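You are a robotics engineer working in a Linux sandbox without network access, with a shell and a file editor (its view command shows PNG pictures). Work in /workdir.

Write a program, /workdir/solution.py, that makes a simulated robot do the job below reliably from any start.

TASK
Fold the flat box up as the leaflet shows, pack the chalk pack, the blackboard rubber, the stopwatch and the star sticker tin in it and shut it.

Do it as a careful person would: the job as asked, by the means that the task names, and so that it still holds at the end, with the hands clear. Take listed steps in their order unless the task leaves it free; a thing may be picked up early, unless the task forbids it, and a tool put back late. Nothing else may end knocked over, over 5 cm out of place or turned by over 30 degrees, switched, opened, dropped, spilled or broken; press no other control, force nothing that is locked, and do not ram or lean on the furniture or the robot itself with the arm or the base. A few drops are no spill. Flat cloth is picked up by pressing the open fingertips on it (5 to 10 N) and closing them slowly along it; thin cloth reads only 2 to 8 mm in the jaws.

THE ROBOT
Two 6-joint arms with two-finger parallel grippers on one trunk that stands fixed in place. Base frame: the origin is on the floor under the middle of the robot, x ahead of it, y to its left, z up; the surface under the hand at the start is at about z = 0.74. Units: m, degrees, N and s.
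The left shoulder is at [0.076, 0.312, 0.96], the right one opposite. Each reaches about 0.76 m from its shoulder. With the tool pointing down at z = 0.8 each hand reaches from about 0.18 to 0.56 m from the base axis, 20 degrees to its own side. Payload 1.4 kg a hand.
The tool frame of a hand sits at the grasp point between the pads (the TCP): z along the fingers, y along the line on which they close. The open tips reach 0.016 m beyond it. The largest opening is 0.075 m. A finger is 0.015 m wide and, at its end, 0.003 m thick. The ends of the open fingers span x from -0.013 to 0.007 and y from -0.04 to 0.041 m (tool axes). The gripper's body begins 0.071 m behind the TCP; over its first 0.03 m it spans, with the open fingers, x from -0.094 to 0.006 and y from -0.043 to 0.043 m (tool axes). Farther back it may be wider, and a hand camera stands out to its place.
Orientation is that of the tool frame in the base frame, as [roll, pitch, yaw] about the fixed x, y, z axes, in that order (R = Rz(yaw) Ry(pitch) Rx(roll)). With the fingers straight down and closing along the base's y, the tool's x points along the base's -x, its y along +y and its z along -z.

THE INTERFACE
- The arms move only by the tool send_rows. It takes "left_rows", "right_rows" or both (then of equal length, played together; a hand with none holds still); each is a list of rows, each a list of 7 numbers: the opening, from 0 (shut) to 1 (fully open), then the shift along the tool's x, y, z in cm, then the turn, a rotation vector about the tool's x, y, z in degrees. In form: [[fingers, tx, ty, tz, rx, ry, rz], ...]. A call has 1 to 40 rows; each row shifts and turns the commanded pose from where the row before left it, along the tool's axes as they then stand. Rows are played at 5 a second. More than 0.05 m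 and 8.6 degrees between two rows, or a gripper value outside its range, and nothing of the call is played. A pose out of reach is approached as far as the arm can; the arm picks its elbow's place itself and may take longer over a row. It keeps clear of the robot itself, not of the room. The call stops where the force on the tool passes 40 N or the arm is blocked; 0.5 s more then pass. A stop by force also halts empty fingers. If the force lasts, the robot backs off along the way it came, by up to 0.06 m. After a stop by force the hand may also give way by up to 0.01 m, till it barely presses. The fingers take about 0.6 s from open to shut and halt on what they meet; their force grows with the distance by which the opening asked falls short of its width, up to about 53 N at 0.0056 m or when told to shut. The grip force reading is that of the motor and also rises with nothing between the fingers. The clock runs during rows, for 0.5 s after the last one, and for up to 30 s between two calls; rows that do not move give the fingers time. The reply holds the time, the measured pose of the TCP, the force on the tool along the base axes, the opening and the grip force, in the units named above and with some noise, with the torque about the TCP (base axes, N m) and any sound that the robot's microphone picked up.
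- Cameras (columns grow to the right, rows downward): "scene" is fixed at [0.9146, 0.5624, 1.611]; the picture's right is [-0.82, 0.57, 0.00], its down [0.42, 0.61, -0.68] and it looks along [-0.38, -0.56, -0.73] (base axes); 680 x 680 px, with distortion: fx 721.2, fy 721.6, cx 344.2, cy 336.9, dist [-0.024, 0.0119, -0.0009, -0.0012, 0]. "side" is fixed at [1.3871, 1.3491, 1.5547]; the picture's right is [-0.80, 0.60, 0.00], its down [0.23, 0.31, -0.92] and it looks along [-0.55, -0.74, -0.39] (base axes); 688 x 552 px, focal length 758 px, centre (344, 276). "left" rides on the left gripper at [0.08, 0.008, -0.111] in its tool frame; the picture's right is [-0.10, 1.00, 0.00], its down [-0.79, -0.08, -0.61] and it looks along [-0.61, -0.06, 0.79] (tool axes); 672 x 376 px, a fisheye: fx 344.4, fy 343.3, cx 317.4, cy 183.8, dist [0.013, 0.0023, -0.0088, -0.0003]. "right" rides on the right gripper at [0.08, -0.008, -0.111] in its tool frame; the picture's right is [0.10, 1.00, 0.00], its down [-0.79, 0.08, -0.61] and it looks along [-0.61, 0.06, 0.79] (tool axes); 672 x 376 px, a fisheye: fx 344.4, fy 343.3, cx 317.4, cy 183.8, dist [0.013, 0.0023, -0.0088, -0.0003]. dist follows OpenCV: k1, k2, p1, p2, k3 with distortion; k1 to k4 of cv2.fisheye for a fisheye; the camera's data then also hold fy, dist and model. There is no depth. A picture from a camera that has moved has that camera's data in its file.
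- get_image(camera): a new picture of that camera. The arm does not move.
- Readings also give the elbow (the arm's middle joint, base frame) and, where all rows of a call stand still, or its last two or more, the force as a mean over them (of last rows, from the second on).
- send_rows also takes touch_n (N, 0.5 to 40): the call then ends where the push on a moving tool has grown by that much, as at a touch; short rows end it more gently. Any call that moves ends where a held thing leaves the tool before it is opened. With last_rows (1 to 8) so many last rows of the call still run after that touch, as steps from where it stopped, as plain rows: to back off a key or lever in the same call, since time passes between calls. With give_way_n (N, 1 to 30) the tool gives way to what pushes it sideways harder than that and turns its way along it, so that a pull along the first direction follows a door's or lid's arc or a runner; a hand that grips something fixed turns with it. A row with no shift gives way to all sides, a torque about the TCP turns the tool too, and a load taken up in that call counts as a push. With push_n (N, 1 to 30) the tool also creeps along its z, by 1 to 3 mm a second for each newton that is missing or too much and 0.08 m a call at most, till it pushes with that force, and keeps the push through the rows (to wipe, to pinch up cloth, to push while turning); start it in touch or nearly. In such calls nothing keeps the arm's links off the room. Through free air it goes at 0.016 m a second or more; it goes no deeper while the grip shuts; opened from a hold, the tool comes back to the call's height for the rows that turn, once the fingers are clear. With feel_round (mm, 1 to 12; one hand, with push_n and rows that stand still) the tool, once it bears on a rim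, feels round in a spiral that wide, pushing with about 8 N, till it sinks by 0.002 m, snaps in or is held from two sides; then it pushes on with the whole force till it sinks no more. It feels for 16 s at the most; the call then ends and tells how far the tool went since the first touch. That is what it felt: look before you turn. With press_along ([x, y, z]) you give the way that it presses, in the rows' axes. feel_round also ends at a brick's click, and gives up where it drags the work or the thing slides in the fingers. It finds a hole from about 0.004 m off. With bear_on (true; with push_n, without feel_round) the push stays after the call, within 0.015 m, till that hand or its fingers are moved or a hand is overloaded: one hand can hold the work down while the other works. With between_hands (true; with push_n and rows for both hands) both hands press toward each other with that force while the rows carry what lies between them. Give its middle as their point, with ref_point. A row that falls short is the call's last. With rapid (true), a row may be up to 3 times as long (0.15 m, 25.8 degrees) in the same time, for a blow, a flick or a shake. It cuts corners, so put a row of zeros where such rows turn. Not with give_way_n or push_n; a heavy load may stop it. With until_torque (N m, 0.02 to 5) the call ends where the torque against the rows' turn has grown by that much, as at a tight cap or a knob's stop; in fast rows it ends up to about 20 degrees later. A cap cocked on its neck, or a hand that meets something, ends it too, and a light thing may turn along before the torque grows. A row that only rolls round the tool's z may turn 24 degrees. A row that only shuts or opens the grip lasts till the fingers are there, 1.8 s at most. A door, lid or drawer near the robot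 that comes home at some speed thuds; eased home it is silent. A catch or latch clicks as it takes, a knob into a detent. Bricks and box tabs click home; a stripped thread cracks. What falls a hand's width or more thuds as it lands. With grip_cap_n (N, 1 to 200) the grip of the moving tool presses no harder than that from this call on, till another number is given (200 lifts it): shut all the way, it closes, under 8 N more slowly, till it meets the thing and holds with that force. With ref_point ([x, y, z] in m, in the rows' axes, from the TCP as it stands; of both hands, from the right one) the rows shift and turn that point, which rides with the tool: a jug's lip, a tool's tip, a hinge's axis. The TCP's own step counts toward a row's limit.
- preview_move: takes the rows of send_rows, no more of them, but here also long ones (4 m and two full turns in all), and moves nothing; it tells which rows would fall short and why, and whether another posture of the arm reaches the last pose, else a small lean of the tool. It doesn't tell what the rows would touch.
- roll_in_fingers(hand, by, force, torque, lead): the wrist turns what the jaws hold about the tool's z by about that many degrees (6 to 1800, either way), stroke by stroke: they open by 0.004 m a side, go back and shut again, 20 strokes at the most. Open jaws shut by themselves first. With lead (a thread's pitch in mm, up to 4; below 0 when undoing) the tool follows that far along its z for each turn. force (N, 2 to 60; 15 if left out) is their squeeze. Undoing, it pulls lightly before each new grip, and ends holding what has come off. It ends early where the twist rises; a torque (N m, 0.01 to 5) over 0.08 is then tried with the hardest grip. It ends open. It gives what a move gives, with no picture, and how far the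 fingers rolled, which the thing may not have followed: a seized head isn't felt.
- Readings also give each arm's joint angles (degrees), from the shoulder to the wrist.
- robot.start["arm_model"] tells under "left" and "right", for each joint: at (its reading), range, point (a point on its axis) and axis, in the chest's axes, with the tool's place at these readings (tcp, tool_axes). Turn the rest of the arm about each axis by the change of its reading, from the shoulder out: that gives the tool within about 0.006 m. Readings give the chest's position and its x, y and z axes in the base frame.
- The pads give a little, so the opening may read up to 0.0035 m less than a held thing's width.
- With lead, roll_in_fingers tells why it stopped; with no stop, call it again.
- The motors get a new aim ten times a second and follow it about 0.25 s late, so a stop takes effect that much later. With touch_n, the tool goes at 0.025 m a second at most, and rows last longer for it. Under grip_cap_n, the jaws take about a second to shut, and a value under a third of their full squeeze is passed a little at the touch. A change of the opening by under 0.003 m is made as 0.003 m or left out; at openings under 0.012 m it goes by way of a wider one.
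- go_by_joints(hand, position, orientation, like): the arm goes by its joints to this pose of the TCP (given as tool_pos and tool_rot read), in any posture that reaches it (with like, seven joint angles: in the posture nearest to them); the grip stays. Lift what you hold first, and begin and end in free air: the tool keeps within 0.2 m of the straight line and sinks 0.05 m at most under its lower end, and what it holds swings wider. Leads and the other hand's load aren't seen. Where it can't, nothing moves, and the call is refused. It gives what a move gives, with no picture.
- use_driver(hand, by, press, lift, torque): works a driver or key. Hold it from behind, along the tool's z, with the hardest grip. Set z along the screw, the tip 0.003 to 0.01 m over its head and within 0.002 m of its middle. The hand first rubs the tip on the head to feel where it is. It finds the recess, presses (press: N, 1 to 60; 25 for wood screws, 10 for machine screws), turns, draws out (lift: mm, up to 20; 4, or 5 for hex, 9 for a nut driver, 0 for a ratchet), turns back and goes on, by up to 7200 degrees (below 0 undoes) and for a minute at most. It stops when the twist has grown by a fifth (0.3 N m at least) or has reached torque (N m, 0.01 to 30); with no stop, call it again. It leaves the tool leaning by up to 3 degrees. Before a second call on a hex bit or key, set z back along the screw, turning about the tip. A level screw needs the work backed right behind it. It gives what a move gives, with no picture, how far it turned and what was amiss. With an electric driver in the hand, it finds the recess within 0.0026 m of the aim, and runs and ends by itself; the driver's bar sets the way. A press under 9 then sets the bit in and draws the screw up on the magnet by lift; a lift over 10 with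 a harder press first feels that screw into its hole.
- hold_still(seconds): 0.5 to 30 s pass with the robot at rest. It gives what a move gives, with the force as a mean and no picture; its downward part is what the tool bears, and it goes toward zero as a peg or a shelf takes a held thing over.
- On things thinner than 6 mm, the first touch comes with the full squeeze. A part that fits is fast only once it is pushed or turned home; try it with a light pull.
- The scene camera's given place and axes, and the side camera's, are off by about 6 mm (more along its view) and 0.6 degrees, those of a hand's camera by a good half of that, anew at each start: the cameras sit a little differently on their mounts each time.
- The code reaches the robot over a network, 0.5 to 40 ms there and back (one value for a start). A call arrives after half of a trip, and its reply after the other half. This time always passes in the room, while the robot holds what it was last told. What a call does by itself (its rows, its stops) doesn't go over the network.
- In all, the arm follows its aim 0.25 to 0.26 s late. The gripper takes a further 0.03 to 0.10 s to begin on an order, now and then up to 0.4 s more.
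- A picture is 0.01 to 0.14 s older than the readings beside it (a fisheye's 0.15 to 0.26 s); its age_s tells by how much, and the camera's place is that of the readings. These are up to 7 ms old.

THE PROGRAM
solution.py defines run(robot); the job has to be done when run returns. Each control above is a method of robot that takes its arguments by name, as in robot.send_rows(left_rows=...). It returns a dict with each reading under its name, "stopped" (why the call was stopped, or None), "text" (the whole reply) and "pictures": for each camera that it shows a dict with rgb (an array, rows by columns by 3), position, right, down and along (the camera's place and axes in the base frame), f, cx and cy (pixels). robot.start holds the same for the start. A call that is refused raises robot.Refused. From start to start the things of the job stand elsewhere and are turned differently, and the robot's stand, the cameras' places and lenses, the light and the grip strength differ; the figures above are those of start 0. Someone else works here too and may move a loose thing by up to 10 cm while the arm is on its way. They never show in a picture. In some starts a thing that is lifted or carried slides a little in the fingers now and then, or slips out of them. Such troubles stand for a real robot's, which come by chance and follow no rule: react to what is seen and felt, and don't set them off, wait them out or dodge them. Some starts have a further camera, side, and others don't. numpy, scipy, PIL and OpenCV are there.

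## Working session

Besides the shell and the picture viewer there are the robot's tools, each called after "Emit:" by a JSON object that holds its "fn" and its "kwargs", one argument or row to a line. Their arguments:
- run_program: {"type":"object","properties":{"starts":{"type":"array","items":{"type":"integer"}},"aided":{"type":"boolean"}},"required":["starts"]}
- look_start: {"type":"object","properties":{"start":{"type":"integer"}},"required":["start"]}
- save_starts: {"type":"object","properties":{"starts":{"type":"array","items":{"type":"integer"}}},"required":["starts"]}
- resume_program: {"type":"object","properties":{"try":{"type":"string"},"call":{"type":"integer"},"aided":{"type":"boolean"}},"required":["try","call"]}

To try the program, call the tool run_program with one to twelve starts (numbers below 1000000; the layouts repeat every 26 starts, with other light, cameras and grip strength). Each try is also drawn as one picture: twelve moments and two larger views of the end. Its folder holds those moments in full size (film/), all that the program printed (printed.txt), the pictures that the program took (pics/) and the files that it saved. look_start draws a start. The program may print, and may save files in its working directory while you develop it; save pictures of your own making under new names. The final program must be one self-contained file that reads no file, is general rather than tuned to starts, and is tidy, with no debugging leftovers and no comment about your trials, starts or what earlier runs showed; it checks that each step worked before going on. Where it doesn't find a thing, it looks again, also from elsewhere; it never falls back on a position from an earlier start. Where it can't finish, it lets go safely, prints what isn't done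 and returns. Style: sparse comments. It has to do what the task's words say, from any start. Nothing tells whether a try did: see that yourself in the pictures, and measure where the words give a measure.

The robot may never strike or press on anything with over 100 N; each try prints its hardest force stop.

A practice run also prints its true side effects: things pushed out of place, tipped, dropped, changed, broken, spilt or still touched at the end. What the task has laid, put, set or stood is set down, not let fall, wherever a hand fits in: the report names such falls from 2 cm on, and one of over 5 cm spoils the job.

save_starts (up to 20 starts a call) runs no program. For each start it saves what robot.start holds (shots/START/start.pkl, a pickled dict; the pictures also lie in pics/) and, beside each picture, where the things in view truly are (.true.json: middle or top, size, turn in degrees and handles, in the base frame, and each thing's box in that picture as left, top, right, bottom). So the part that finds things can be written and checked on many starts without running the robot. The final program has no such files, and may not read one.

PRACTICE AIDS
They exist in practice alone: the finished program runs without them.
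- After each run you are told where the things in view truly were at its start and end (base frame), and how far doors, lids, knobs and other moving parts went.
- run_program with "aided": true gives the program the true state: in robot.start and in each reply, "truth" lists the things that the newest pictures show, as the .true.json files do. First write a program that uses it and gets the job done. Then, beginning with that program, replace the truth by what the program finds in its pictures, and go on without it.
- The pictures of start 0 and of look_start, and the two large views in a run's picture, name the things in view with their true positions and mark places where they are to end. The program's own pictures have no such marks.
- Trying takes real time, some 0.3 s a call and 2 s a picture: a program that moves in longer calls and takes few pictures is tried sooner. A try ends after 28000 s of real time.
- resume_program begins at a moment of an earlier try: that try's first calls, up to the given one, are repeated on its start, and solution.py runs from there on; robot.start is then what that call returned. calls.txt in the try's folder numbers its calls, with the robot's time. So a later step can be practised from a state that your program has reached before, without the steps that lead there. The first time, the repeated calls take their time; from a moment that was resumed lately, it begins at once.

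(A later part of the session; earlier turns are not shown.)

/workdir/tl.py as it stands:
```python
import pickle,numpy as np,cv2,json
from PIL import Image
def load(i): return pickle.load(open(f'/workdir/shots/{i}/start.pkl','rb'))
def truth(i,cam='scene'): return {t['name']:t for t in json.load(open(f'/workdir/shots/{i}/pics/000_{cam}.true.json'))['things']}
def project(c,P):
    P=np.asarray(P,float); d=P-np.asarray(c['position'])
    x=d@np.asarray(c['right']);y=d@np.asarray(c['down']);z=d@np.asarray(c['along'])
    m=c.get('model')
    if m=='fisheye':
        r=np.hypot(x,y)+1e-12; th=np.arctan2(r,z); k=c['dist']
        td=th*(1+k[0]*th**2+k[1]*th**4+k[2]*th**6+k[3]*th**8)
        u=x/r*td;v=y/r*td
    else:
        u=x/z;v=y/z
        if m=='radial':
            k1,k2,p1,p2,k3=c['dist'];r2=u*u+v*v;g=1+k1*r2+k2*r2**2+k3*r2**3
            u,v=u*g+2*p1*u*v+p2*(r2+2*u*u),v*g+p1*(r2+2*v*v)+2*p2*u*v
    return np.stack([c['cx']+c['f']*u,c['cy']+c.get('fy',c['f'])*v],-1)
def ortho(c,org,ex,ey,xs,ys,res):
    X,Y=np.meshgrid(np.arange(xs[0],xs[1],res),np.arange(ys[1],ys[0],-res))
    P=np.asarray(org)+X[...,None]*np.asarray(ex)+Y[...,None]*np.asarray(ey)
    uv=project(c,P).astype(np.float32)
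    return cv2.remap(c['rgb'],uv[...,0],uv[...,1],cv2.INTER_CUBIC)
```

View /workdir/v/a.png

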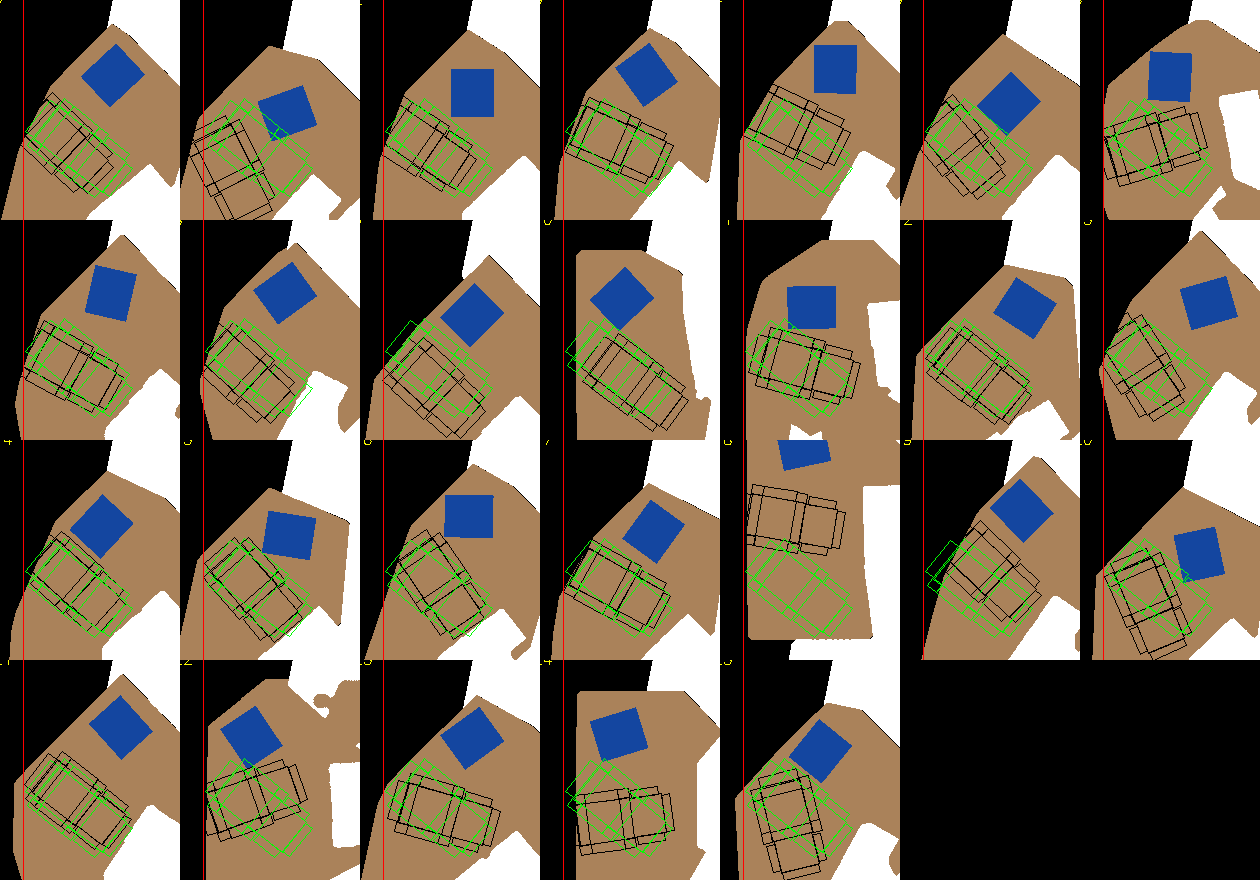

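```bash
cd /workdir; cat > g.sh <<'E'
#!/bin/bash
grep -v -E '^    (left|right) ' /workdir/runs/$1/moves.txt | sed -n "/$2/,\$p" | head -${3:-30} | sed -E 's/ (LB|RB|F|I|Lw|Rw)=(8[6-9]|9[0-9])//g; s/ T[0-9]+//; s/^  \. //' | cut -c1-${W:-150}
E
chmod +x g.sh; ./g.sh 082_start24 '#299' 16; grep -B6 -m1 '#301' runs/082_start24/moves.txt | cut -c1-100; echo; ./g.sh 082_start10 '#667' 36
```

```text
  look v3 s0.71 #299 t338 d(-4,-6)+1 RF=-16/-32
#301 d(-4,-6)+1 RF=-32 B=3 |l (-165,-8,69) F(0,4,0) w0
#303 d(-4,-6)+1 RF=-32 B=3 |r (52,33,75) F(2,-5,1) w0
#305 d(-4,-6)+1 RF=-32 B=3 |r (51,25,5) F(1,1,7) w0
#307 d(-4,-6)+1 RF=-32 B=3 |r (52,28,2) F(-1,-1,17) w0
#309 d(-4,-6)+1 Ls=20 RF=-32 B=3 |l (-48,-19,15) F(-5,-8,0) w0 |r (53,28,3) F(-2,1,17) w0
#311 d(-4,-6)+1 Ls=20 LF=0 RF=-32 LB=0 B=3 |l (-44,-23,2) F(-5,-6,4) w0 |r (53,28,2) F(-1,0,16) w0
#314 d(-4,-6)+1 Ls=20 LF=0 RF=-32 LB=0 B=3 |l (-43,-24,1) F(-3,-3,7) w0 |r (53,28,2) F(-1,0,16) w0
#317 d(-4,-6)+1 Ls=20 LF=0 RF=-32 LB=0 B=3 |l (-41,-25,1) F(-5,-3,8) w0 |r (52,27,3) F(-3,6,16) w0
#320 d(-4,-6)+1 Ls=20 LF=0 RF=-32 LB=0 B=3 |l (-40,-25,0) F(-6,-4,11) w0 |r (52,27,2) F(-2,6,16) w0
#322 d(-3,-7)+0 Ls=20 LF=0 RF=-32 LB=0 B=3 |r (53,26,2) F(-2,5,16) w0
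#324 d(-3,-7)+0 Ls=20 LF=0 RF=-32 LB=0 B=3 |l (-118,-2,85) F(0,-2,-3) w0 |r (53,26,3) F(-2,4,16) w0
#326 d(-3,-7)+0 Ls=20 LF=0 RF=-32 LB=0 B=3 |r (50,26,75) F(1,-1,-2) w0
  look v3 s0.67 #331 t394 d(-4,-6)+0 Ls=85/20 LF=-9/0 RF=-16/-32 LB=1/0
#333 d(-4,-6)+0 Ls=20 RF=-32 B=3 |l (-505,-346,206) F(-3,3,2) w0
#335 d(-4,-6)+0 Ls=20 LF=0 RF=-32 B=3 |r (96,-24,93) F(0,4,1) w40
    left 20 -3 9
    left 20 8 10
    left 20 13 14
  . #290 d(-4,-7)+1 RF=-32 B=3 |l (-164,-9,69) F(1,6,0) w0
  . #292 d(-4,-7)+1 RF=-32 B=3 |r (53,32,75) F(3,-6,1) w0
  look v3 s0.71 #299 t338 d(-4,-6)+1 RF=-16/-32
  . #301 d(-4,-6)+1 RF=-32 B=3 |l (-165,-8,69) F(0,4,0) w0

  look v3 s0.75 #667 t942 d(6,-6)-0 RF=93/83 F=32/21
locking the front wall at (386,-135,217)
#669 d(6,-6)-0 RF=83 F=21 |l (-61,-207,97) F(-2,1,1) w0
#671 d(6,-6)-0 RF=83 F=21 |r (34,3,79) F(5,-1,1) w0
#675 d(6,-6)-0 RF=83 F=21 |r (32,-2,3) F(2,0,6) w0
#677 d(6,-6)-0 RF=83 F=21 |r (33,-1,2) F(-3,3,17) w0
#679 d(6,-6)-0 RF=83 F=21 |l (-59,-201,37) F(-1,1,2) w0 |r (33,-1,2) F(-4,3,17) w0
#681 d(6,-6)-0 RF=83 F=21 I=1 |l (-63,-147,67) F(-1,0,-2) w16 |r (33,-1,2) F(-4,2,17) w0
#683 d(6,-6)-0 RF=83 F=21 I=1 |l (-56,-137,76) F(0,0,-2) w39 |r (33,-1,2) F(-4,2,16) w0
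#685 d(6,-6)-0 RF=83 F=21 I=1 |l (-50,-121,81) F(0,-3,0) w62 |r (33,-1,2) F(-3,1,17) w0
#687 d(6,-6)-0 RF=83 F=21 I=1 |l (-42,-100,86) F(0,-4,-2) w62 |r (33,-1,2) F(-4,2,17) w0
#689 d(6,-6)-0 RF=83 F=21 I=1 |l (-39,-92,88) F(0,-4,0) w62 |r (33,-1,2) F(-3,2,16) w0
#691 d(6,-6)-0 RF=83 F=21 I=1 |l (-43,-72,91) F(1,-5,0) w62 |r (33,-1,2) F(-4,2,16) w0
#693 d(6,-6)-0 RF=83 F=21 I=1 |l (-41,-72,73) F(0,-3,1) w62 |r (33,-1,2) F(-3,1,16) w0
#695 d(6,-6)-0 RF=83 F=21 I=1 |l (-41,-69,59) F(1,-4,1) w62 |r (33,-1,2) F(-3,2,16) w0
#697 d(6,-6)-0 RF=83 F=21 I=1 |l (-39,-67,46) F(1,-7,2) w56 |r (33,-1,2) F(-3,1,17) w0
#699 d(6,-6)-0 RF=83 F=21 I=1 |l (-39,-56,43) F(0,-5,0) w46 |r (33,-1,2) F(-3,2,16) w0
#701 d(6,-6)-0 RF=83 F=21 I=1 |l (-40,-42,47) F(1,-5,1) w42 |r (33,-1,2) F(-3,2,18) w0
#703 d(6,-6)-0 LF=97 RF=83 F=21 I=1 |l (-39,-43,40) F(1,-7,0) w36 |r (33,-1,2) F(-2,2,16) w0
#705 d(6,-6)-0 RF=83 F=21 I=1 |l (-38,-52,30) F(0,-4,1) w30 |r (33,-1,2) F(-3,2,17) w0
#707 d(6,-6)-0 RF=83 F=21 I=1 |l (-40,-60,7) F(0,-5,3) w30 |r (34,-1,2) F(-3,1,16) w0
#709 d(6,-6)-0 RF=83 F=20 I=1 |l (-42,-87,3) F(-1,6,1) w12 |r (34,-1,2) F(-2,2,17) w0
#711 d(6,-6)-0 RF=83 F=20 I=1 |l (-42,-84,2) F(-1,4,0) w2 |r (34,-1,2) F(-3,1,17) w0
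#713 d(6,-6)-0 RF=83 F=20 I=1 |l (-42,-87,2) F(0,-3,1) w12 |r (34,-1,2) F(-3,2,15) w0
#715 d(6,-6)-0 RF=83 F=20 I=1 |l (-42,-84,2) F(-1,5,1) w2 |r (34,-1,2) F(-2,3,16) w0
#717 d(6,-6)-0 RF=83 F=20 I=1 |l (-42,-84,2) F(-1,4,0) w2 |r (31,-2,89) F(0,0,-2) w0
#719 d(6,-6)-0 RF=83 F=20 I=1 |l (-42,-85,2) F(0,4,1) w2 |r (100,95,205) F(-5,1,2) w0
#721 d(6,-6)-0 RF=83 F=20 I=1 |l (-42,-85,2) F(-1,3,2) w2 |r (84,-84,98) F(1,1,4) w0
#723 d(6,-6)-0 RF=83 F=20 I=1 |l (-42,-85,2) F(0,4,0) w2 |r (89,-84,48) F(0,2,5) w0
#725 d(5,-7)-0 RF=82 F=20 I=1 |l (-42,-85,2) F(-1,3,0) w2 |r (90,-81,47) F(-1,0,13) w0
#727 d(5,-7)-0 RF=82 F=20 I=1 |l (-42,-85,2) F(-1,3,2) w2 |r (90,-81,47) F(-2,0,14) w0
#729 d(5,-8)+0 RF=83 F=20 I=1 |l (-42,-89,2) F(1,-4,0) w12 |r (90,-81,47) F(-2,0,14) w0
#731 d(6,-6)-0 RF=83 F=20 I=1 |l (-42,-84,2) F(-1,6,1) w2 |r (90,-81,47) F(-3,0,13) w0
#733 d(6,-6)-0 RF=83 F=19 I=1 |l (-42,-84,2) F(-1,6,0) w2 |r (92,-81,46) F(0,-1,20) w0
#735 d(5,-7)-0 RF=83 F=18 I=1 |l (-42,-89,3) F(-1,-1,1) w12 |r (92,-81,46) F(0,-1,19) w0
#737 d(5,-7)-0 RF=83 F=18 I=1 |l (-42,-84,3) F(0,3,1) w2 |r (92,-81,46) F(-1,0,20) w0
```

```bash
cd /workdir; sed -n '1,/^class Table/p' sight.py; cat vt.py
```

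```text
# ---------------------------------------------------------------- seeing the box

HALF_OUTLINES = {
    'side': [(150.8, -83), (150.8, 83)],
    'front ear': [(149.5, -84), (149, -125), (139, -142), (104.5, -142), (104.5, -86)],
    'back ear': [(104.5, 86), (104.5, 138.5), (140, 138.5), (149, 122), (149.5, 84)],
    'wing': [(99, 142), (117.5, 154), (137.8, 186), (137.8, 274), (99, 289)],
    'front': [(102, -88), (102, -135)],
    'inner': [(98.5, -143), (96.5, -190.5), (75, -190.5), (39, -193), (0, -190.5)],
    'back': [(102, 88), (102, 135)],
    'tuck': [(92, 300), (82, 338.5), (0, 338.5)],
}
NAMES = list(PANELS)
EXTENTS = np.array([PANELS[name][3] for name in NAMES], float)


def _edges():
    """Short pieces of the blank's cut edges and creases: panel, the panel hinged there, middle, way along, way out."""
    lines = [('base', 'base', (s * 41, -79.5), (s * 72, -79.5)) for s in (-1, 1)]
    for name, (parent, out, distance, (x0, x1, y0, y1)) in PANELS.items():
        if parent:
            ends = [(out[0] * distance, y) for y in (y0, y1)] if out[0] else [(x, out[1] * distance) for x in (x0, x1)]
            lines.append((parent, name, *ends))
    for part, half in HALF_OUTLINES.items():
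        for s, side in ((-1, 'left'), (1, 'right')):
            name = part if part in PANELS else f'{side} {part}'
            lines += [(name, None, (s * a[0], a[1]), (s * b[0], b[1])) for a, b in zip(half, half[1:])]
    pieces = []
    for name, hinged, a, b in lines:
        a, b = np.array([*a, MID]), np.array([*b, MID])
        n = max(1, round(np.linalg.norm(b - a) / 14))
        out = np.cross(unit(b - a), Z)
        out *= np.sign(out[:2] @ (a[:2] - EXTENTS[NAMES.index(name)].reshape(2, 2).mean(1))) * (hinged is None)
        pieces += [(NAMES.index(name), NAMES.index(hinged or name), a + (b - a) * (i + 0.5) / n, unit(b - a), out)
                   for i in range(n)]
    beside_slots = [piece[2][1] == -86.5 and 32 < abs(piece[2][0]) < 80 for piece in pieces]
    return (np.array(column)[~np.array(beside_slots)] for column in zip(*pieces))


OWNER, HINGED, SPOTS, TANGENTS, OUTWARD = _edges()
IS_CUT = OUTWARD.any(1)
PITCH = 0.5  # mm between the samples of a profile across an edge


def panel_frames(box):
    return tuple(np.array(part) for part in zip(*(box.frame(name) for name in NAMES)))


def family(name):
    return [name] + [kin for child in NAMES if PANELS[child][0] == name for kin in family(child)]


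def belongs(names):
    return np.isin(OWNER, [NAMES.index(name) for name in names])


def sample(image, uv):
    flat = np.clip(uv, -9, 9999).reshape(-1, uv.shape[-2], 2).astype(np.float32)
    values = cv2.remap(image, flat, None, cv2.INTER_LINEAR, borderValue=(np.nan,) * 3)
    return values.reshape(uv.shape[:-1] + image.shape[2:])


def credit(strength):
    """How much an edge response of about 1 or more speaks for an edge there; nothing where the view is blocked."""
    return np.nan_to_num(strength / (1 + np.abs(strength)) - 0.4)


class View:
    def __init__(self, picture):
        self.lens = picture
        self.pose = camera_pose(picture)
        self.rgb = picture['rgb'].astype(np.float32)
        self.soft = cv2.GaussianBlur(self.rgb, (0, 0), 1.5)
        self.warm = self.soft[..., 0] > 1.15 * self.soft[..., 2] + 5
        size, self.play = (11, 0.5) if picture.get('model') == 'fisheye' else (5, 0.06)
        foreign = cv2.morphologyEx((~self.warm).astype(np.uint8), cv2.MORPH_OPEN, np.ones((size, size)))
        self.tone = np.log(self.rgb + 10)
        self.tone[cv2.dilate(foreign, np.ones((5, 5))) > 0] = np.nan

    def turned(self, w):
        view = copy.copy(self)
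        view.pose = self.pose[0], spin(w) @ self.pose[1]
        return view

    def project(self, points, pose=None):
        position, axes = pose or self.pose
        x, y, z = np.moveaxis((points - position) @ axes, -1, 0)
        k = [*self.lens.get('dist', ()), 0, 0, 0, 0, 0]
        if self.lens.get('model') == 'fisheye':
            r = np.hypot(x, y) + 1e-12
            a = np.minimum(np.arctan2(r, z), 1.5)
            gain = a * np.polyval([k[3], k[2], k[1], k[0], 1], a * a) / r
            u, v = x * gain, y * gain
        else:
            x, y = np.clip(np.array([x, y]) / np.maximum(z, 1e-3), -1.2, 1.2)
            r = x * x + y * y
            gain = np.polyval([k[4], k[1], k[0], 1], r)
            u = x * gain + 2 * k[2] * x * y + k[3] * (r + 2 * x * x)
            v = y * gain + k[2] * (r + 2 * y * y) + 2 * k[3] * x * y
        return np.stack([self.lens['cx'] + self.lens['f'] * u, self.lens['cy'] + self.lens.get('fy', self.lens['f']) * v], -1)

    def shows(self, points):
        uv = self.project(points)
        return ((uv > 4) & (uv < np.array(self.rgb.shape[1::-1]) - 5)).all(-1)


class Edges:
    """The pieces of edge that a view should show of a box, with what the picture holds across each of them."""

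    def __init__(self, view, box, chosen=True, in_picture=True):
        self.view = view
        R, t = panel_frames(box)
        eye = np.einsum('nij,ni->nj', R, view.pose[0] - t) / MM
        sight = unit(eye[OWNER] - SPOTS)
        spots = SPOTS + Z * (MID * np.sign(sight[:, 2]) * ((sight * OUTWARD).sum(1) < 0.15))[:, None]
        points = np.einsum('nij,nj->ni', R[OWNER], spots * MM) + t[OWNER]
        near = np.einsum('kij,nki->nkj', R, points[:, None] - t) / MM
        share = (MID - near[..., 2]) / (eye[:, 2] - near[..., 2] + 1e-9)
        hit = (near + share[..., None] * (eye - near))[..., :2]
        hidden = ((hit > EXTENTS[:, ::2] + 1) & (hit < EXTENTS[:, 1::2] - 1)).all(-1) & (share > 0.008)
        slant = np.linalg.norm(np.cross(sight, TANGENTS), axis=1)
        self.index = np.flatnonzero(chosen & ~hidden.any(1) & (slant > 0.35) & (view.shows(points) | (not in_picture)))
        self.spots, self.points, self.owner = spots[self.index], points[self.index], OWNER[self.index]
        self.tangents = np.einsum('nij,nj->ni', R[self.owner], TANGENTS[self.index])
        bend = np.einsum('ni,ni->n', R[OWNER, :, 2], R[HINGED, :, 2])
        self.is_line = (~IS_CUT & (bend > 0.85))[self.index]
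        self.is_face = ((sight * OUTWARD).sum(1) > 0.35)[self.index]
        self.uv = view.project(self.points)
        self.along = view.project(self.points + self.tangents * MM) - self.uv
        self.normal = unit(self.along[:, ::-1] * [1, -1])
        across = unit(np.cross(self.tangents, self.points - view.pose[0]))
        self.scale = np.abs(((view.project(self.points + across * MM) - self.uv) * self.normal).sum(1))

    def strength(self, reach):
        """Edge response up to `reach` mm to either side: a dark band for an open crease, else flutes or a change of colour."""
        n = round(reach / PITCH)
        if not len(self.index):
            return np.zeros((0, 2 * n + 1))
        across = np.arange(-n - 18, n + 19)[:, None, None] * PITCH * (self.normal * self.scale[:, None])[:, None, None]
        uv = self.uv[:, None, None] + across + np.linspace(-6, 6, 7)[:, None] * self.along[:, None, None]
        strips = sample(self.view.tone, np.swapaxes(uv, 1, 2))
        profile, ripple = strips.mean(1), strips.mean(3).std(1)

        def blur(values, mm, order=0):
            return ndimage.gaussian_filter1d(values, mm / PITCH, 1, order, truncate=2.3)

        band = (blur(profile, 4) - blur(profile, 2)).mean(2) / 0.008
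        change = blur(np.sqrt((blur(profile, 1.1, 1) ** 2).mean(2)), 1.2) / 0.007
        flutes = np.maximum(blur(ripple, 1.3) - blur(ripple, 4), 0) / 0.006
        change = np.where(self.is_face[:, None], 0.8 * blur(change, 1) + flutes, change)
        return np.where(self.is_line[:, None], band, change)[:, 18:-18]

    def shares(self):
        """Pieces that fall on one another in the picture share what it shows there."""
        apart = self.uv[:, None] - self.uv
        across = np.abs((apart * self.normal).sum(-1)) < 3 * self.scale
        along = np.abs((apart * self.along).sum(-1)) < 7 * (self.along ** 2).sum(1)
        return 1 / (across & along & (np.abs(self.normal @ self.normal.T) > 0.95)).sum(0).clip(1)

    def match(self, reach):
        strength = self.strength(reach)
        self.seen = np.isfinite(strength).mean(1) > 0.6
        strength = np.nan_to_num(strength)
        rows, n = np.arange(len(strength)), strength.shape[1] // 2
        best = (strength * (1 - 0.4 * np.linspace(-1, 1, 2 * n + 1) ** 2))[:, 1:-1].argmax(1) + 1
        a, b, c = (strength[rows, best + i] for i in (-1, 0, 1))
        self.offset = (best - n + np.clip(0.5 * (a - c) / np.minimum(a - 2 * b + c, -1e-6), -2, 2)) * PITCH
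        self.found = self.seen & (b > 0.7) & (np.abs(self.offset) < reach - PITCH)
        self.weight = self.found * self.shares() * np.minimum(b / 2, 1) / np.hypot(0.8, 0.4 / self.scale)
        return self

    def shifts(self, points=None, pose=None):
        uv = self.view.project(self.points if points is None else points, pose)
        return ((uv - self.uv) * self.normal).sum(1) / self.scale

    def misses(self, points=None, pose=None):
        return (self.shifts(points, pose) - self.offset) * self.weight

    def carried(self, frames):
        R, t = frames
        return np.einsum('nij,nj->ni', R[self.owner], self.spots * MM) + t[self.owner]


def table_grid(corner, shape, cell, height=TABLE):
    i, j = np.mgrid[:shape[0], :shape[1]]
    return np.stack([corner[0] + i * cell, corner[1] + j * cell, np.full(shape, height)], -1)


def search(view, box, radius, yaws, cell=0.002):
    """Slide and turn the box's low edges over the picture as it lies on the table; gives the best place."""
    n, border = round(radius / cell), round(0.42 / cell)
    corner = box.origin[:2] - (n + border) * cell
    image = sample(view.tone, view.project(table_grid(corner, (2 * (n + border) + 1,) * 2, cell, TABLE + 0.003)))
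    blocked = cv2.dilate(np.isnan(image[..., 0]).astype(np.uint8), np.ones((7, 7))) > 0
    image = np.nan_to_num(image)
    i, j = np.mgrid[-6:7, -6:7] * cell / MM
    maps = {}
    for k in range(18):
        c, s = heading(10 * k)[:2]
        across, window = j * c - i * s, np.exp(-0.5 * ((i * c + j * s) / 5) ** 2)
        narrow, wide, fine = (w / w.sum() for w in (window * np.exp(-0.5 * (across / mm) ** 2) for mm in (2.3, 4.6, 1.6)))
        band = cv2.filter2D(image.mean(2), -1, wide - narrow) / 0.008
        change = np.sqrt((cv2.filter2D(image, -1, fine * across / 1.6 ** 2) ** 2).mean(2)) / 0.012
        for is_line, strength in ((True, band), (False, change)):
            maps[k, is_line] = cv2.blur(np.where(blocked, 0, credit(strength) + 0.2 * is_line), (2, 2)).astype(np.float32)
    best = -np.inf, box
    eye = view.pose[0]
    for yaw in yaws:
        turned = box.at(box.origin, box.yaw + yaw)
        edges = Edges(view, turned, in_picture=False)
        ends = np.array([edges.points, edges.points + edges.tangents * MM])
        ends = eye + (ends - eye) * ((eye[2] - TABLE - 0.003) / (eye[2] - ends[..., 2:]))
        bins = np.rint(np.degrees(np.arctan2(*(ends[1] - ends[0]).T[1::-1])) / 10).astype(int) % 18
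        cells = np.rint((ends[0, :, :2] - box.origin[:2]) / cell).astype(int)
        low = (edges.points[:, 2] < TABLE + 0.06) & (np.abs(cells) < border).all(1)
        total = np.zeros((2 * n + 1,) * 2, np.float32)
        for (a, b), k, is_line in zip(cells[low] + border, bins[low], edges.is_line[low]):
            total += maps[k, is_line][a:a + 2 * n + 1, b:b + 2 * n + 1]
        if total.max() > best[0]:
            shift = (np.array(np.unravel_index(total.argmax(), total.shape)) - n) * cell
            best = total.max(), box.at(box.origin + [*shift, 0], turned.yaw)
    return best


def soften(misses, scale):
    return np.sign(misses) * scale * np.sqrt(np.log1p((misses / scale) ** 2))


def shifted(box, d):
    """The box moved by mm along the table and turned by degrees."""
    return box.at(box.origin + [d[0] * MM, d[1] * MM, 0], box.yaw + d[2])


def best_shift(views, box, chosen, reach=60):
    grid = np.mgrid[-30:31:2, -30:31:2, -9:9.1:1].reshape(3, -1).T
    total = -((grid / [12, 12, 4]) ** 2).sum(1)
    for view in views:
        edges = Edges(view, box, chosen)
        credits = ndimage.maximum_filter1d(credit(edges.strength(reach)), 3, 1)
        credits[:, [0, -1]] = 0
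        slopes = np.array([edges.shifts(edges.carried(panel_frames(shifted(box, d)))) for d in np.eye(3)])
        for row, slope in zip(credits, slopes.T):
            total += row.take(np.rint((grid @ slope + reach) / PITCH).astype(int), mode='clip')
    return shifted(box, grid[total.argmax()])


def best_angle(views, box, name, doubt, chosen):
    """The fold's likeliest angle, and by how much rival angles leave it in doubt."""
    def score(angle):
        edges = [Edges(view, box.folded({name: angle}), chosen) for view in views]
        credits = sum(credit(e.strength(1)).max(1, initial=-1) @ e.shares() for e in edges)
        return credits - 0.4 * ((angle - box.angles[name]) / doubt) ** 2

    angles = box.angles[name] + np.arange(-2 * doubt, 2 * doubt + 1, 1.5 if name in ('back', 'lid') else 2.5)
    angles = angles[(angles > (-65 if 'ear' in name else -6)) & (angles < {'inner': 100, 'back': 92, 'lid': 94}.get(name, 125))]
    scores = np.array([score(angle) for angle in angles])
    best = angles[scores.argmax()]
    return box.folded({name: best}), np.sqrt(np.average((angles - best) ** 2, weights=np.exp(1.5 * (scores - scores.max()))))


def refine(views, box, doubts, chosen):
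    """Fit the box's place and folds to the nearest edges, with a little play in each camera's aim."""
    prior = np.r_[20, 20, 6, list(doubts.values()), np.repeat([view.play for view in views], 3)]
    first = 3 + len(doubts)

    def model(d):
        return shifted(box, d).folded({name: box.angles[name] + change for name, change in zip(doubts, d[3:])})

    def aimed(d):
        return [view.turned(np.radians(w)) for view, w in zip(views, d[first:].reshape(-1, 3))]

    def misses(d):
        frames = panel_frames(model(d))
        return np.concatenate([soften(e.misses(e.carried(frames), view.pose), reach / 3) / 2
                               for e, view in zip(edges, aimed(d))] + [d / prior])

    d = np.zeros(len(prior))
    for reach in (7, 4, 3):
        edges = [Edges(view, model(d), chosen).match(reach) for view in aimed(d)]
        fit = least_squares(misses, d, xtol=1e-3, ftol=1e-3, max_nfev=8)
        d = fit.x
    spread = np.sqrt(np.diag(np.linalg.inv(fit.jac.T @ fit.jac)))
    share = sum(e.found.sum() for e in edges) / (20 + sum(e.seen.sum() for e in edges))
    return aimed(d), model(d), share, {'place': spread[:2].max(), **dict(zip(doubts, spread[3:]))}


def track(views, box, doubts):
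    """Fit the box to the views; `doubts` has the degrees by which folds may be off.

    Gives the box, the share of its edges that were found, and how far off each fold may still be.
    """
    def settled(names):
        return ~belongs([kin for name in names for kin in family(name)])

    unsure, rivals = [name for name in NAMES if name in doubts], {}
    box = best_shift(views, box, settled(unsure))
    aimed, box = refine(views, box, {}, settled(unsure))[:2]
    for i, name in enumerate(unsure):
        box, rivals[name] = best_angle(aimed, box, name, doubts[name], settled(unsure[i + 1:]))
    _, box, share, spread = refine(views, box, {name: doubts.get(name, 2) for name in NAMES if box.angles[name] and name != 'top'}, True)
    return box, share, {**spread, **{name: max(spread.get(name, 0), rivals[name]) for name in unsure}}


# ---------------------------------------------------------------- calibration

SCENE_DOUBT = np.array([0.008] * 3 + [0.011] * 3)
HAND_DOUBT = np.array([0.015] * 3 + [0.07] * 3)
ARM_DOUBT = np.array([0.03] * 6 + [0.004] * 3 + [0.006] * 3 + [1e-4, 0.001, 0.002, 0.01, 0.03, 0.01])
FINGERTIPS = np.array([[7, -38.5, 11.5], [7, 38.5, 11.5]]) * MM


def resect(view, box, doubt, reaches):
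    """Move the camera till the flat blank's edges fit; gives the number found and the pose's covariance."""
    position, axes = view.pose
    d = np.zeros(6)

    def pose(d):
        return position + d[:3], spin(d[3:]) @ axes

    for reach in reaches:
        edges = Edges(view, box).match(reach)
        fit = least_squares(lambda d: np.r_[soften(edges.misses(pose=pose(d)), reach / 3) / 2, d / doubt], d,
                            x_scale=0.01, max_nfev=12)
        d = fit.x
        view.pose = pose(d)
    return edges, np.linalg.inv(fit.jac.T @ fit.jac)


class Fix:
    """Where a picture puts its camera relative to the flat blank."""

    def __init__(self, view, box):
        self.view, self.given = view, view.pose
        box = search(view, box, 0.05, np.arange(-9, 10, 1.5))[1]
        edges, covariance = resect(view, box, HAND_DOUBT, (12, 9, 6, 4, 3))
        self.good = edges.found.sum() > max(30, 0.5 * edges.seen.sum())
        self.position, self.axes = box.R.T @ (view.pose[0] - box.origin), box.R.T @ view.pose[1]
        self.covariance = covariance

    def errors(self, box, pose, doubt):
        turned = unspin(pose[1] @ (box.R @ self.axes).T)
        root = np.linalg.cholesky(self.covariance + np.diag(doubt ** 2))
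        return np.linalg.solve(root, np.r_[pose[0] - box.origin - box.R @ self.position, turned])


def find_fingertips(views, guesses):
    """The open fingers stay put in a hand camera's pictures while the bright table changes behind them."""
    image = cv2.GaussianBlur(np.percentile([view.rgb[..., 0] for view in views], 70, 0), (0, 0), 0.7)
    found = []
    for corner in guesses.astype(int) - [30, 32]:
        patch = cv2.resize(image[corner[1]:corner[1] + 70, corner[0]:corner[0] + 60], None, fx=4, fy=4)
        labels = ndimage.label(patch < (np.median(patch[:32]) + np.percentile(patch[-40:], 10)) / 2)[0]
        rows, columns = np.nonzero(labels == np.bincount(labels[-4:].ravel(), minlength=2)[1:].argmax() + 1)
        if not len(rows) or rows.min() < 32:
            return None
        found.append(corner + [columns[rows < rows.min() + 8].mean() / 4 - 0.375, rows.min() / 4 - 0.5])
    return np.array(found)


def calibrate(box, scene, fixes):
    """Find the arms' errors and the blank's true place together; `fixes` has each arm's joint angles and fix per picture."""
    tips = {}
    for arm, own in fixes.items():
        views = [fix.view for _, fix in own]
        tips[arm] = find_fingertips(views, views[0].project(FINGERTIPS, arm.mounted(np.zeros(18))))

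    def misses(x):
        place = shifted(box, x[:3])
        out = [scene.errors(place, scene.given, SCENE_DOUBT)]
        for (arm, own), errors in zip(fixes.items(), x[3:].reshape(2, 18) * ARM_DOUBT):
            poses = zip(*arm.camera(np.array([q for q, _ in own]), errors))
            out += [soften(fix.errors(place, pose, np.array([0.001] * 3 + [0.004] * 3)), 2)
                    for (_, fix), pose in zip(own, poses) if fix.good]
            if tips[arm] is not None:
                out.append(soften((own[0][1].view.project(FINGERTIPS, arm.mounted(errors)) - tips[arm]).ravel() / 0.7, 3))
        return np.concatenate(out + [x[3:]])

    fit = least_squares(misses, np.zeros(39), ftol=1e-4, max_nfev=40)
    for arm, errors in zip(fixes, fit.x[3:].reshape(2, 18) * ARM_DOUBT):
        arm.errors = errors
    return shifted(box, fit.x[:3])


# ---------------------------------------------------------------- the table and what stands on it


def is_blue(rgb):
    return (rgb[..., 2] > 1.45 * rgb[..., 0]) & (rgb[..., 2] > rgb[..., 1]) & (rgb[..., 2] > 35)


class Table:
from tl import load,truth
import pickle,time,sys
exec(''.join(open(f'/workdir/{f}.py').read() for f in('core','plan','sight')))
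np.set_printoptions(suppress=True,linewidth=170,precision=1)
def tbox(t):
    fb=t['flat box'];yaw=fb['yaw']
    if 'flat box back wall' in t and 'flat box front wall' in t:
        d=np.array(t['flat box back wall']['pivot'])-t['flat box front wall']['pivot'];yaw=np.degrees(np.arctan2(d[1],d[0]))-90
    return Box([*fb['centre'][:2],.74],yaw)
def draw(view,box,reach=3,zoom=2,pad=20):
    e=Edges(view,box).match(reach);im=cv2.resize(view.lens['rgb'][...,::-1],None,fx=zoom,fy=zoom,interpolation=cv2.INTER_CUBIC)
    for uv,al,f,s in zip(e.uv,e.along,e.found,e.seen):
        a,b=[tuple(np.rint(((uv+k*al+.5)*zoom-.5)*16).astype(int)) for k in(-3,3)];cv2.line(im,a,b,(0,255,0) if f else(0,0,255) if s else(255,128,0),1,cv2.LINE_AA,4)
    if not len(e.uv): return im
    lo=np.maximum(e.uv.min(0)-pad,0).astype(int)*zoom;hi=(e.uv.max(0)+pad).astype(int)*zoom
    return im[lo[1]:hi[1],lo[0]:hi[0]]
def sheet(ims,n=3,w=500,h=400,f='/workdir/v/a.png'):
    out=[]
    for im in ims:
        k=min(w/im.shape[1],h/im.shape[0]);im=cv2.resize(im,None,fx=k,fy=k,interpolation=cv2.INTER_AREA if k<1 else cv2.INTER_CUBIC);o=np.zeros((h,w,3),np.uint8);o[:im.shape[0],:im.shape[1]]=im[:h,:w];out.append(o)
    while len(out)%n: out.append(0*out[0])
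    cv2.imwrite(f,np.vstack([np.hstack(out[i:i+n]) for i in range(0,len(out),n)]))
```

```bash
cd /workdir; export OMP_NUM_THREADS=1 OPENBLAS_NUM_THREADS=1; python lg.py 082_start10 | grep -E 'Rs|RF|F=' | cut -c1-200 | sed -n '1,5p;9,12p;18,28p'
```

```text
8 # 260 prior d(-7,-8)-0 Ls=27/22 Rs=42/46 -> d(5,-7)+0 Ls=22/22 Rs=46/46 v3 s0.89 {'place': 0.8, 'Ls': 2.3, 'Rs': 7.0} 1.6s
10 # 311 prior d(4,-7)+0 Rs=90/91 RF=-25/-28 RB=-25/-28 -> d(4,-7)-0 Rs=92/91 RF=-13/-28 RB=-28/-28 v3 s0.92 {'place': 0.8, 'Rs': 1.9, 'RF': 15.7, 'RB': 4.8} 2.4s
11 # 322 prior d(4,-7)-0 RF=-13/-28 -> d(5,-7)+0 RF=-13/-28 v3 s0.88 {'place': 0.9} 0.5s
12 # 354 prior d(8,-7)-0 Ls=90/96 LF=-25/-45 RF=-13/-28 LB=-25/-45 -> d(5,-7)-0 Ls=95/96 LF=-45/-45 RF=-13/-28 LB=-45/-45 v3 s0.89 {'place': 0.9, 'Ls': 1.6, 'LF': 4.2, 'LB': 4.6} 2.4s
13 # 371 prior d(11,-6)+0 RF=-13/-28 -> d(5,-6)+0 RF=-13/-28 v2 s0.87 {'place': 1.0} 0.4s
17 # 422 prior d(5,-5)+0 RF=-13/-22 -> d(5,-5)+0 RF=-3/-22 v4 s0.86 {'place': 0.8, 'RF': 17.7} 1.8s
18 # 426 prior d(5,-5)+0 RF=-13/-22 -> d(5,-6)+0 RF=-21/-22 v5 s0.86 {'place': 0.8, 'RF': 11.5} 2.3s
19 # 453 prior d(5,-6)+0 RF=65/55 -> d(4,-7)+0 RF=54/55 v3 s0.86 {'place': 0.9, 'RF': 4.8} 2.3s
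20 # 483 prior d(3,-6)+0 RF=83/83 -> d(5,-7)-0 RF=93/83 v3 s0.83 {'place': 0.7, 'RF': 3.3} 2.1s
26 # 632 prior d(9,-7)-1 RF=94/83 -> d(5,-5)-0 RF=93/83 v2 s0.83 {'place': 1.1} 0.4s
27 # 662 prior d(5,-7)+0 RF=93/83 F=22/21 -> d(6,-6)-0 RF=93/83 F=32/21 v3 s0.76 {'place': 0.9, 'F': 3.0} 1.0s
28 # 667 prior d(6,-6)-0 RF=93/83 F=22/21 -> d(6,-6)-0 RF=93/83 F=32/21 v3 s0.75 {'place': 0.9, 'F': 1.6} 1.0s
29 # 757 prior d(5,-8)+0 Rs=90/86 LF=90/83 RF=90/76 F=90/19 I=90/1 -> d(6,-5)-0 LF=88/83 RF=90/76 F=79/19 I=90/1 v3 s0.77 {'place': 1.0, 'F': 4.1} 1.4s
30 # 762 prior d(6,-5)-0 Rs=90/86 RF=90/76 F=90/19 -> d(5,-5)-0 RF=90/76 F=75/19 v3 s0.80 {'place': 1.0, 'F': 4.8} 1.4s
31 # 766 prior d(5,-5)-0 Rs=90/86 LF=90/83 RF=90/76 F=90/19 I=90/1 -> d(5,-5)-0 LF=88/83 RF=89/76 F=75/19 I=92/1 v4 s0.77 {'place': 0.9, 'F': 3.7} 1.7s
32 # 772 prior d(5,-5)-0 Rs=90/86 LF=90/83 RF=90/76 F=90/19 I=90/1 -> d(5,-6)-0 LF=87/83 RF=89/76 F=74/19 I=90/1 v5 s0.76 {'place': 0.8, 'F': 9.3} 2.2s
33 # 854 prior d(3,-8)+0 Rs=90/86 LF=90/83 RF=90/70 F=90/12 I=90/1 -> d(5,-5)-0 LF=90/83 RF=90/70 F=83/12 I=90/1 v3 s0.79 {'place': 1.0, 'F': 3.6} 1.3s
34 # 859 prior d(5,-5)-0 Rs=90/86 RF=90/70 F=90/12 -> d(5,-5)-0 RF=90/70 F=83/12 v3 s0.77 {'place': 1.0, 'F': 3.5} 1.3s
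35 # 863 prior d(5,-5)-0 Rs=90/86 LF=90/83 RF=90/70 F=90/12 I=90/1 -> d(5,-5)-0 LF=89/83 RF=90/70 F=75/12 I=91/1 v4 s0.77 {'place': 0.9, 'F': 3.9} 1.8s
36 # 869 prior d(5,-5)-0 Rs=90/86 LF=90/83 RF=90/70 F=90/12 I=90/1 -> d(5,-5)-0 LF=88/83 RF=90/70 F=63/12 I=92/1 v5 s0.75 {'place': 0.8, 'F': 3.3} 2.3s
```

```bash
cd /workdir; export OMP_NUM_THREADS=1 OPENBLAS_NUM_THREADS=1; python lg.py 082_start10 28 | cut -c1-100
```

```text
28 # 667 prior d(6,-6)-0 RF=93/83 F=22/21 -> d(6,-6)-0 RF=93/83 F=32/21 v3 s0.75 {'place': 0.9, 'F':
```

View /workdir/v/a.png

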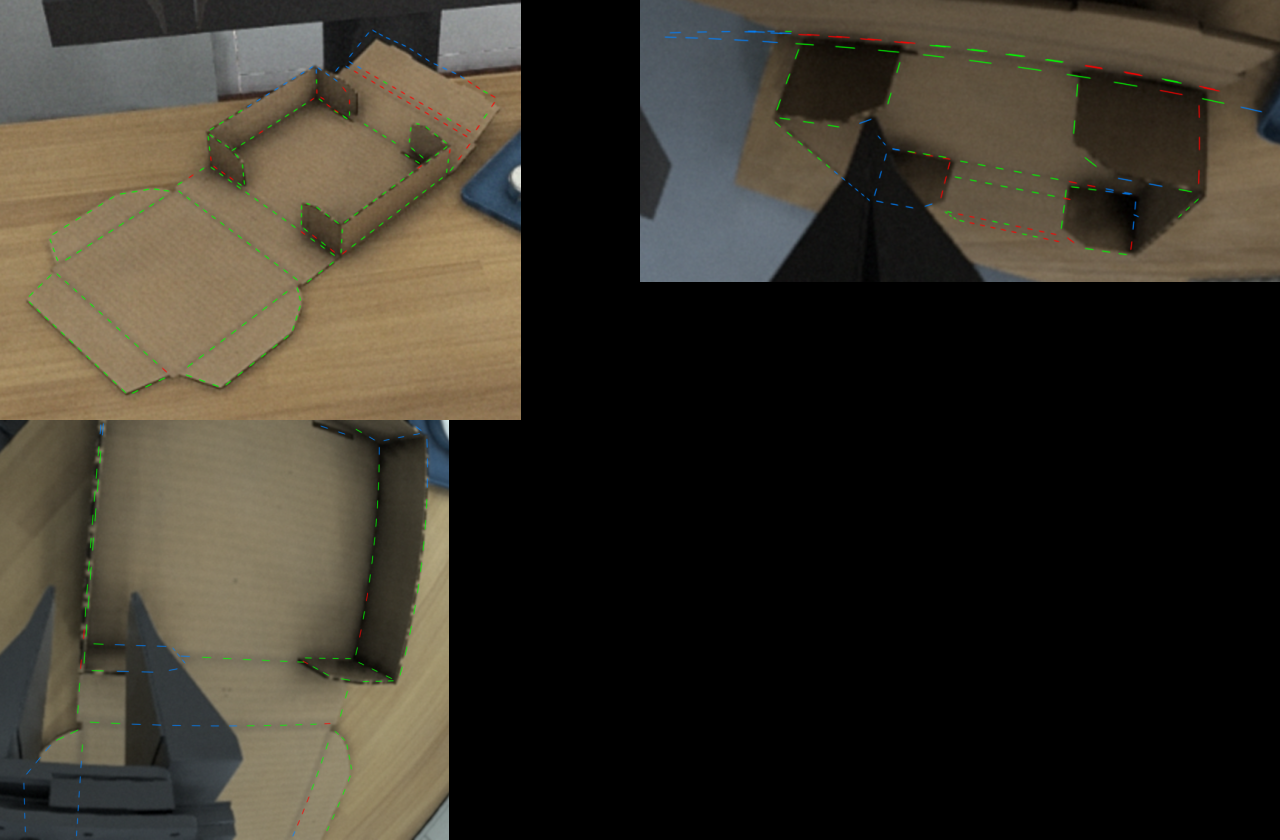

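```bash
cd /workdir; ./g.sh 082_start10 '#354' 30 | sed 's/LF=-4.//;s/LB=-4.//'; echo; ./g.sh 082_start5 '#311' 44
```

```text
  look v3 s0.89 #354 t430 d(5,-7)-0 Ls=95/96 /-45 RF=-13/-28 /-45
folding in the right front ear at (386,-164,231)
#356 d(5,-7)-0 RF=-28 |l (-431,-409,206) F(-5,2,1) w0
#358 d(5,-7)-0 RF=-28 |r (100,-24,93) F(-2,3,-1) w40
#362 d(5,-7)-0 RF=-28 |r (103,-26,28) F(1,-1,3) w40
#364 d(7,-7)+0 RF=-28 |r (103,-26,27) F(-2,1,2) w2
#366 d(11,-6)+0 RF=-28 |r (106,-27,26) F(-1,2,7) w2
#368 d(11,-6)+0 RF=-28 |r (100,-26,85) F(2,-1,-2) w30
  look v2 s0.87 #371 t452 d(5,-6)+0 RF=-13/-28
#373 d(5,-6)+0 RF=-28 |l (-337,-502,204) F(-3,2,0) w0
#375 d(5,-6)+0 RF=-28 |r (100,-26,95) F(-3,0,0) w40
#379 d(5,-6)+0 RF=-28 |r (104,-28,28) F(0,-1,1) w40
#381 d(9,-6)+0 RF=-28 |r (104,-27,27) F(-1,0,1) w2
#383 d(9,-3)+0 RF=-28 |r (104,-26,27) F(1,2,5) w2
#385 d(9,-3)+0 RF=-28 |r (99,-25,84) F(1,1,-4) w30
  look v2 s0.86 #388 t466 d(5,-6)+0 RF=-13/-28
#390 d(5,-6)+0 RF=-28 |l (-61,-172,78) F(0,-4,1) w0
#392 d(5,-6)+0 RF=-28 |r (92,-114,88) F(-1,1,0) w68
#396 d(5,-6)+0 RF=-28 |l (-60,-170,1) F(1,-3,8) w0
#398 d(5,-6)+0 RF=-28 |l (-59,-171,0) F(-2,0,11) w0
#400 d(5,-6)+0 RF=-28 |l (-59,-170,1) F(-1,0,10) w0 |r (93,-119,43) F(2,0,3) w68
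#402 d(5,-8)-0 RF=-28 |l (-57,-184,44) F(-1,5,-2) w13
#404 d(5,-8)-0 RF=-28 |l (-57,-184,113) F(-1,-1,-3) w13
#406 d(2,-4)-0 RF=-22 |r (95,-110,88) F(0,-1,-2) w74
#408 d(2,-4)-0 RF=-22 |r (95,-110,122) F(0,1,-1) w74
#415 d(5,-5)+0 RF=-22 |l (-250,-368,204) F(0,1,-1) w13
#417 d(5,-5)+0 RF=-22 |r (81,63,202) F(3,-2,-2) w74
#420 d(5,-5)+0 RF=-22 |r (-13,32,143) F(5,-2,-1) w74
#424 d(5,-5)+0 RF=-22 |l (6,-260,164) F(0,1,1) w13
  look v5 s0.86 #426 t518 d(5,-6)+0 RF=-21/-22

  look v3 s0.86 #311 t378 d(-6,8)+1 Ls=95/96 LF=-43/-44 LB=-45/-44
folding in the right front ear at (363,-194,226)
#313 d(-6,8)+1 |l (-431,-450,205) F(-4,3,2) w0
#315 d(-6,8)+1 |r (109,-25,92) F(0,0,0) w40
#319 d(-6,8)+1 |r (106,-27,28) F(1,0,2) w40
#321 d(-4,9)+0 |r (107,-29,26) F(0,0,2) w2
#323 d(-3,9)+0 |r (109,-26,26) F(0,2,7) w2
#325 d(-3,9)+0 |r (109,-25,83) F(-1,0,-3) w30
  look v2 s0.83 #328 t400 d(-10,5)+1
#330 d(-10,5)+1 |l (-247,-509,205) F(-3,1,1) w0
#332 d(-10,5)+1 |r (108,-24,92) F(0,-1,0) w40
#336 d(-10,5)+1 |r (106,-24,27) F(1,0,2) w40
#338 d(-5,6)+1 |r (108,-24,25) F(2,-1,1) w2
#340 d(-4,7)+0 B=3 |r (108,-25,25) F(0,2,4) w2
#342 d(-4,7)+0 B=3 |r (108,-25,83) F(-1,0,-2) w30
  look v2 s0.76 #345 t414 d(-11,5)+1
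#347 d(-11,5)+1 B=3 |l (-242,-510,204) F(-3,1,0) w0
#349 d(-11,5)+1 B=3 |r (107,-25,94) F(-3,-1,1) w40
#353 d(-11,5)+1 B=3 |r (106,-25,26) F(1,0,2) w40
#355 d(-7,6)+1 B=3 |r (106,-24,25) F(-1,0,0) w2
#357 d(-5,8)+0 B=3 |r (107,-23,25) F(-2,1,6) w2
#359 d(-5,7)+0 B=3 |r (107,-23,83) F(0,0,-3) w30
  look v2 s0.75 #362 t428 d(-11,4)+1
#364 d(-11,4)+1 B=3 |l (-244,-510,204) F(-2,0,1) w0
#366 d(-11,4)+1 B=3 |r (109,-24,93) F(-4,-1,-1) w40
#370 d(-11,4)+1 B=3 |r (106,-24,27) F(0,0,1) w40
#372 d(-7,7)+1 B=4 |r (106,-24,26) F(1,0,1) w2
#374 d(-4,4)+1 B=4 |r (107,-25,26) F(1,-2,6) w2
#376 d(-4,4)+1 B=4 |r (106,-24,83) F(-3,1,-3) w30
  look v2 s0.77 #379 t442 d(-11,6)+1 B=0/4
#381 d(-11,6)+1 Ls=96 B=4 |l (-69,-172,77) F(1,-2,2) w0
#383 d(-11,6)+1 Ls=96 B=4 |r (102,-107,87) F(0,0,0) w68
#385 d(-11,6)+1 Ls=96 B=4 |r (99,-115,86) F(2,0,0) w68
  look v3 s0.65 #392 t458 d(-11,7)+1 B=0/4
#394 d(-11,7)+1 B=4 |l (-68,-172,76) F(-1,0,2) w0
#396 d(-11,7)+1 B=4 |r (98,-114,86) F(2,0,0) w68
#398 d(-11,7)+1 B=4 |l (-64,-166,6) F(1,-4,10) w0
#400 d(-11,7)+1 B=4 |l (-64,-167,5) F(-2,2,9) w0
#402 d(-11,7)+1 B=4 |l (-64,-167,5) F(-3,2,7) w0 |r (101,-117,62) F(-1,0,3) w68
#404 d(-12,5)+1 B=4 |l (-76,-187,45) F(0,2,-2) w13
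#406 d(-12,5)+1 B=4 |l (-77,-187,115) F(0,1,-2) w13
#408 d(-12,5)+1 B=4 |r (102,-106,105) F(1,-3,-4) w75
#410 d(-12,5)+1 B=4 |r (102,-106,125) F(0,0,-3) w75
  look v3 s0.69 #415 t474 d(-11,6)+1 RF=-15/-13 B=0/4
```

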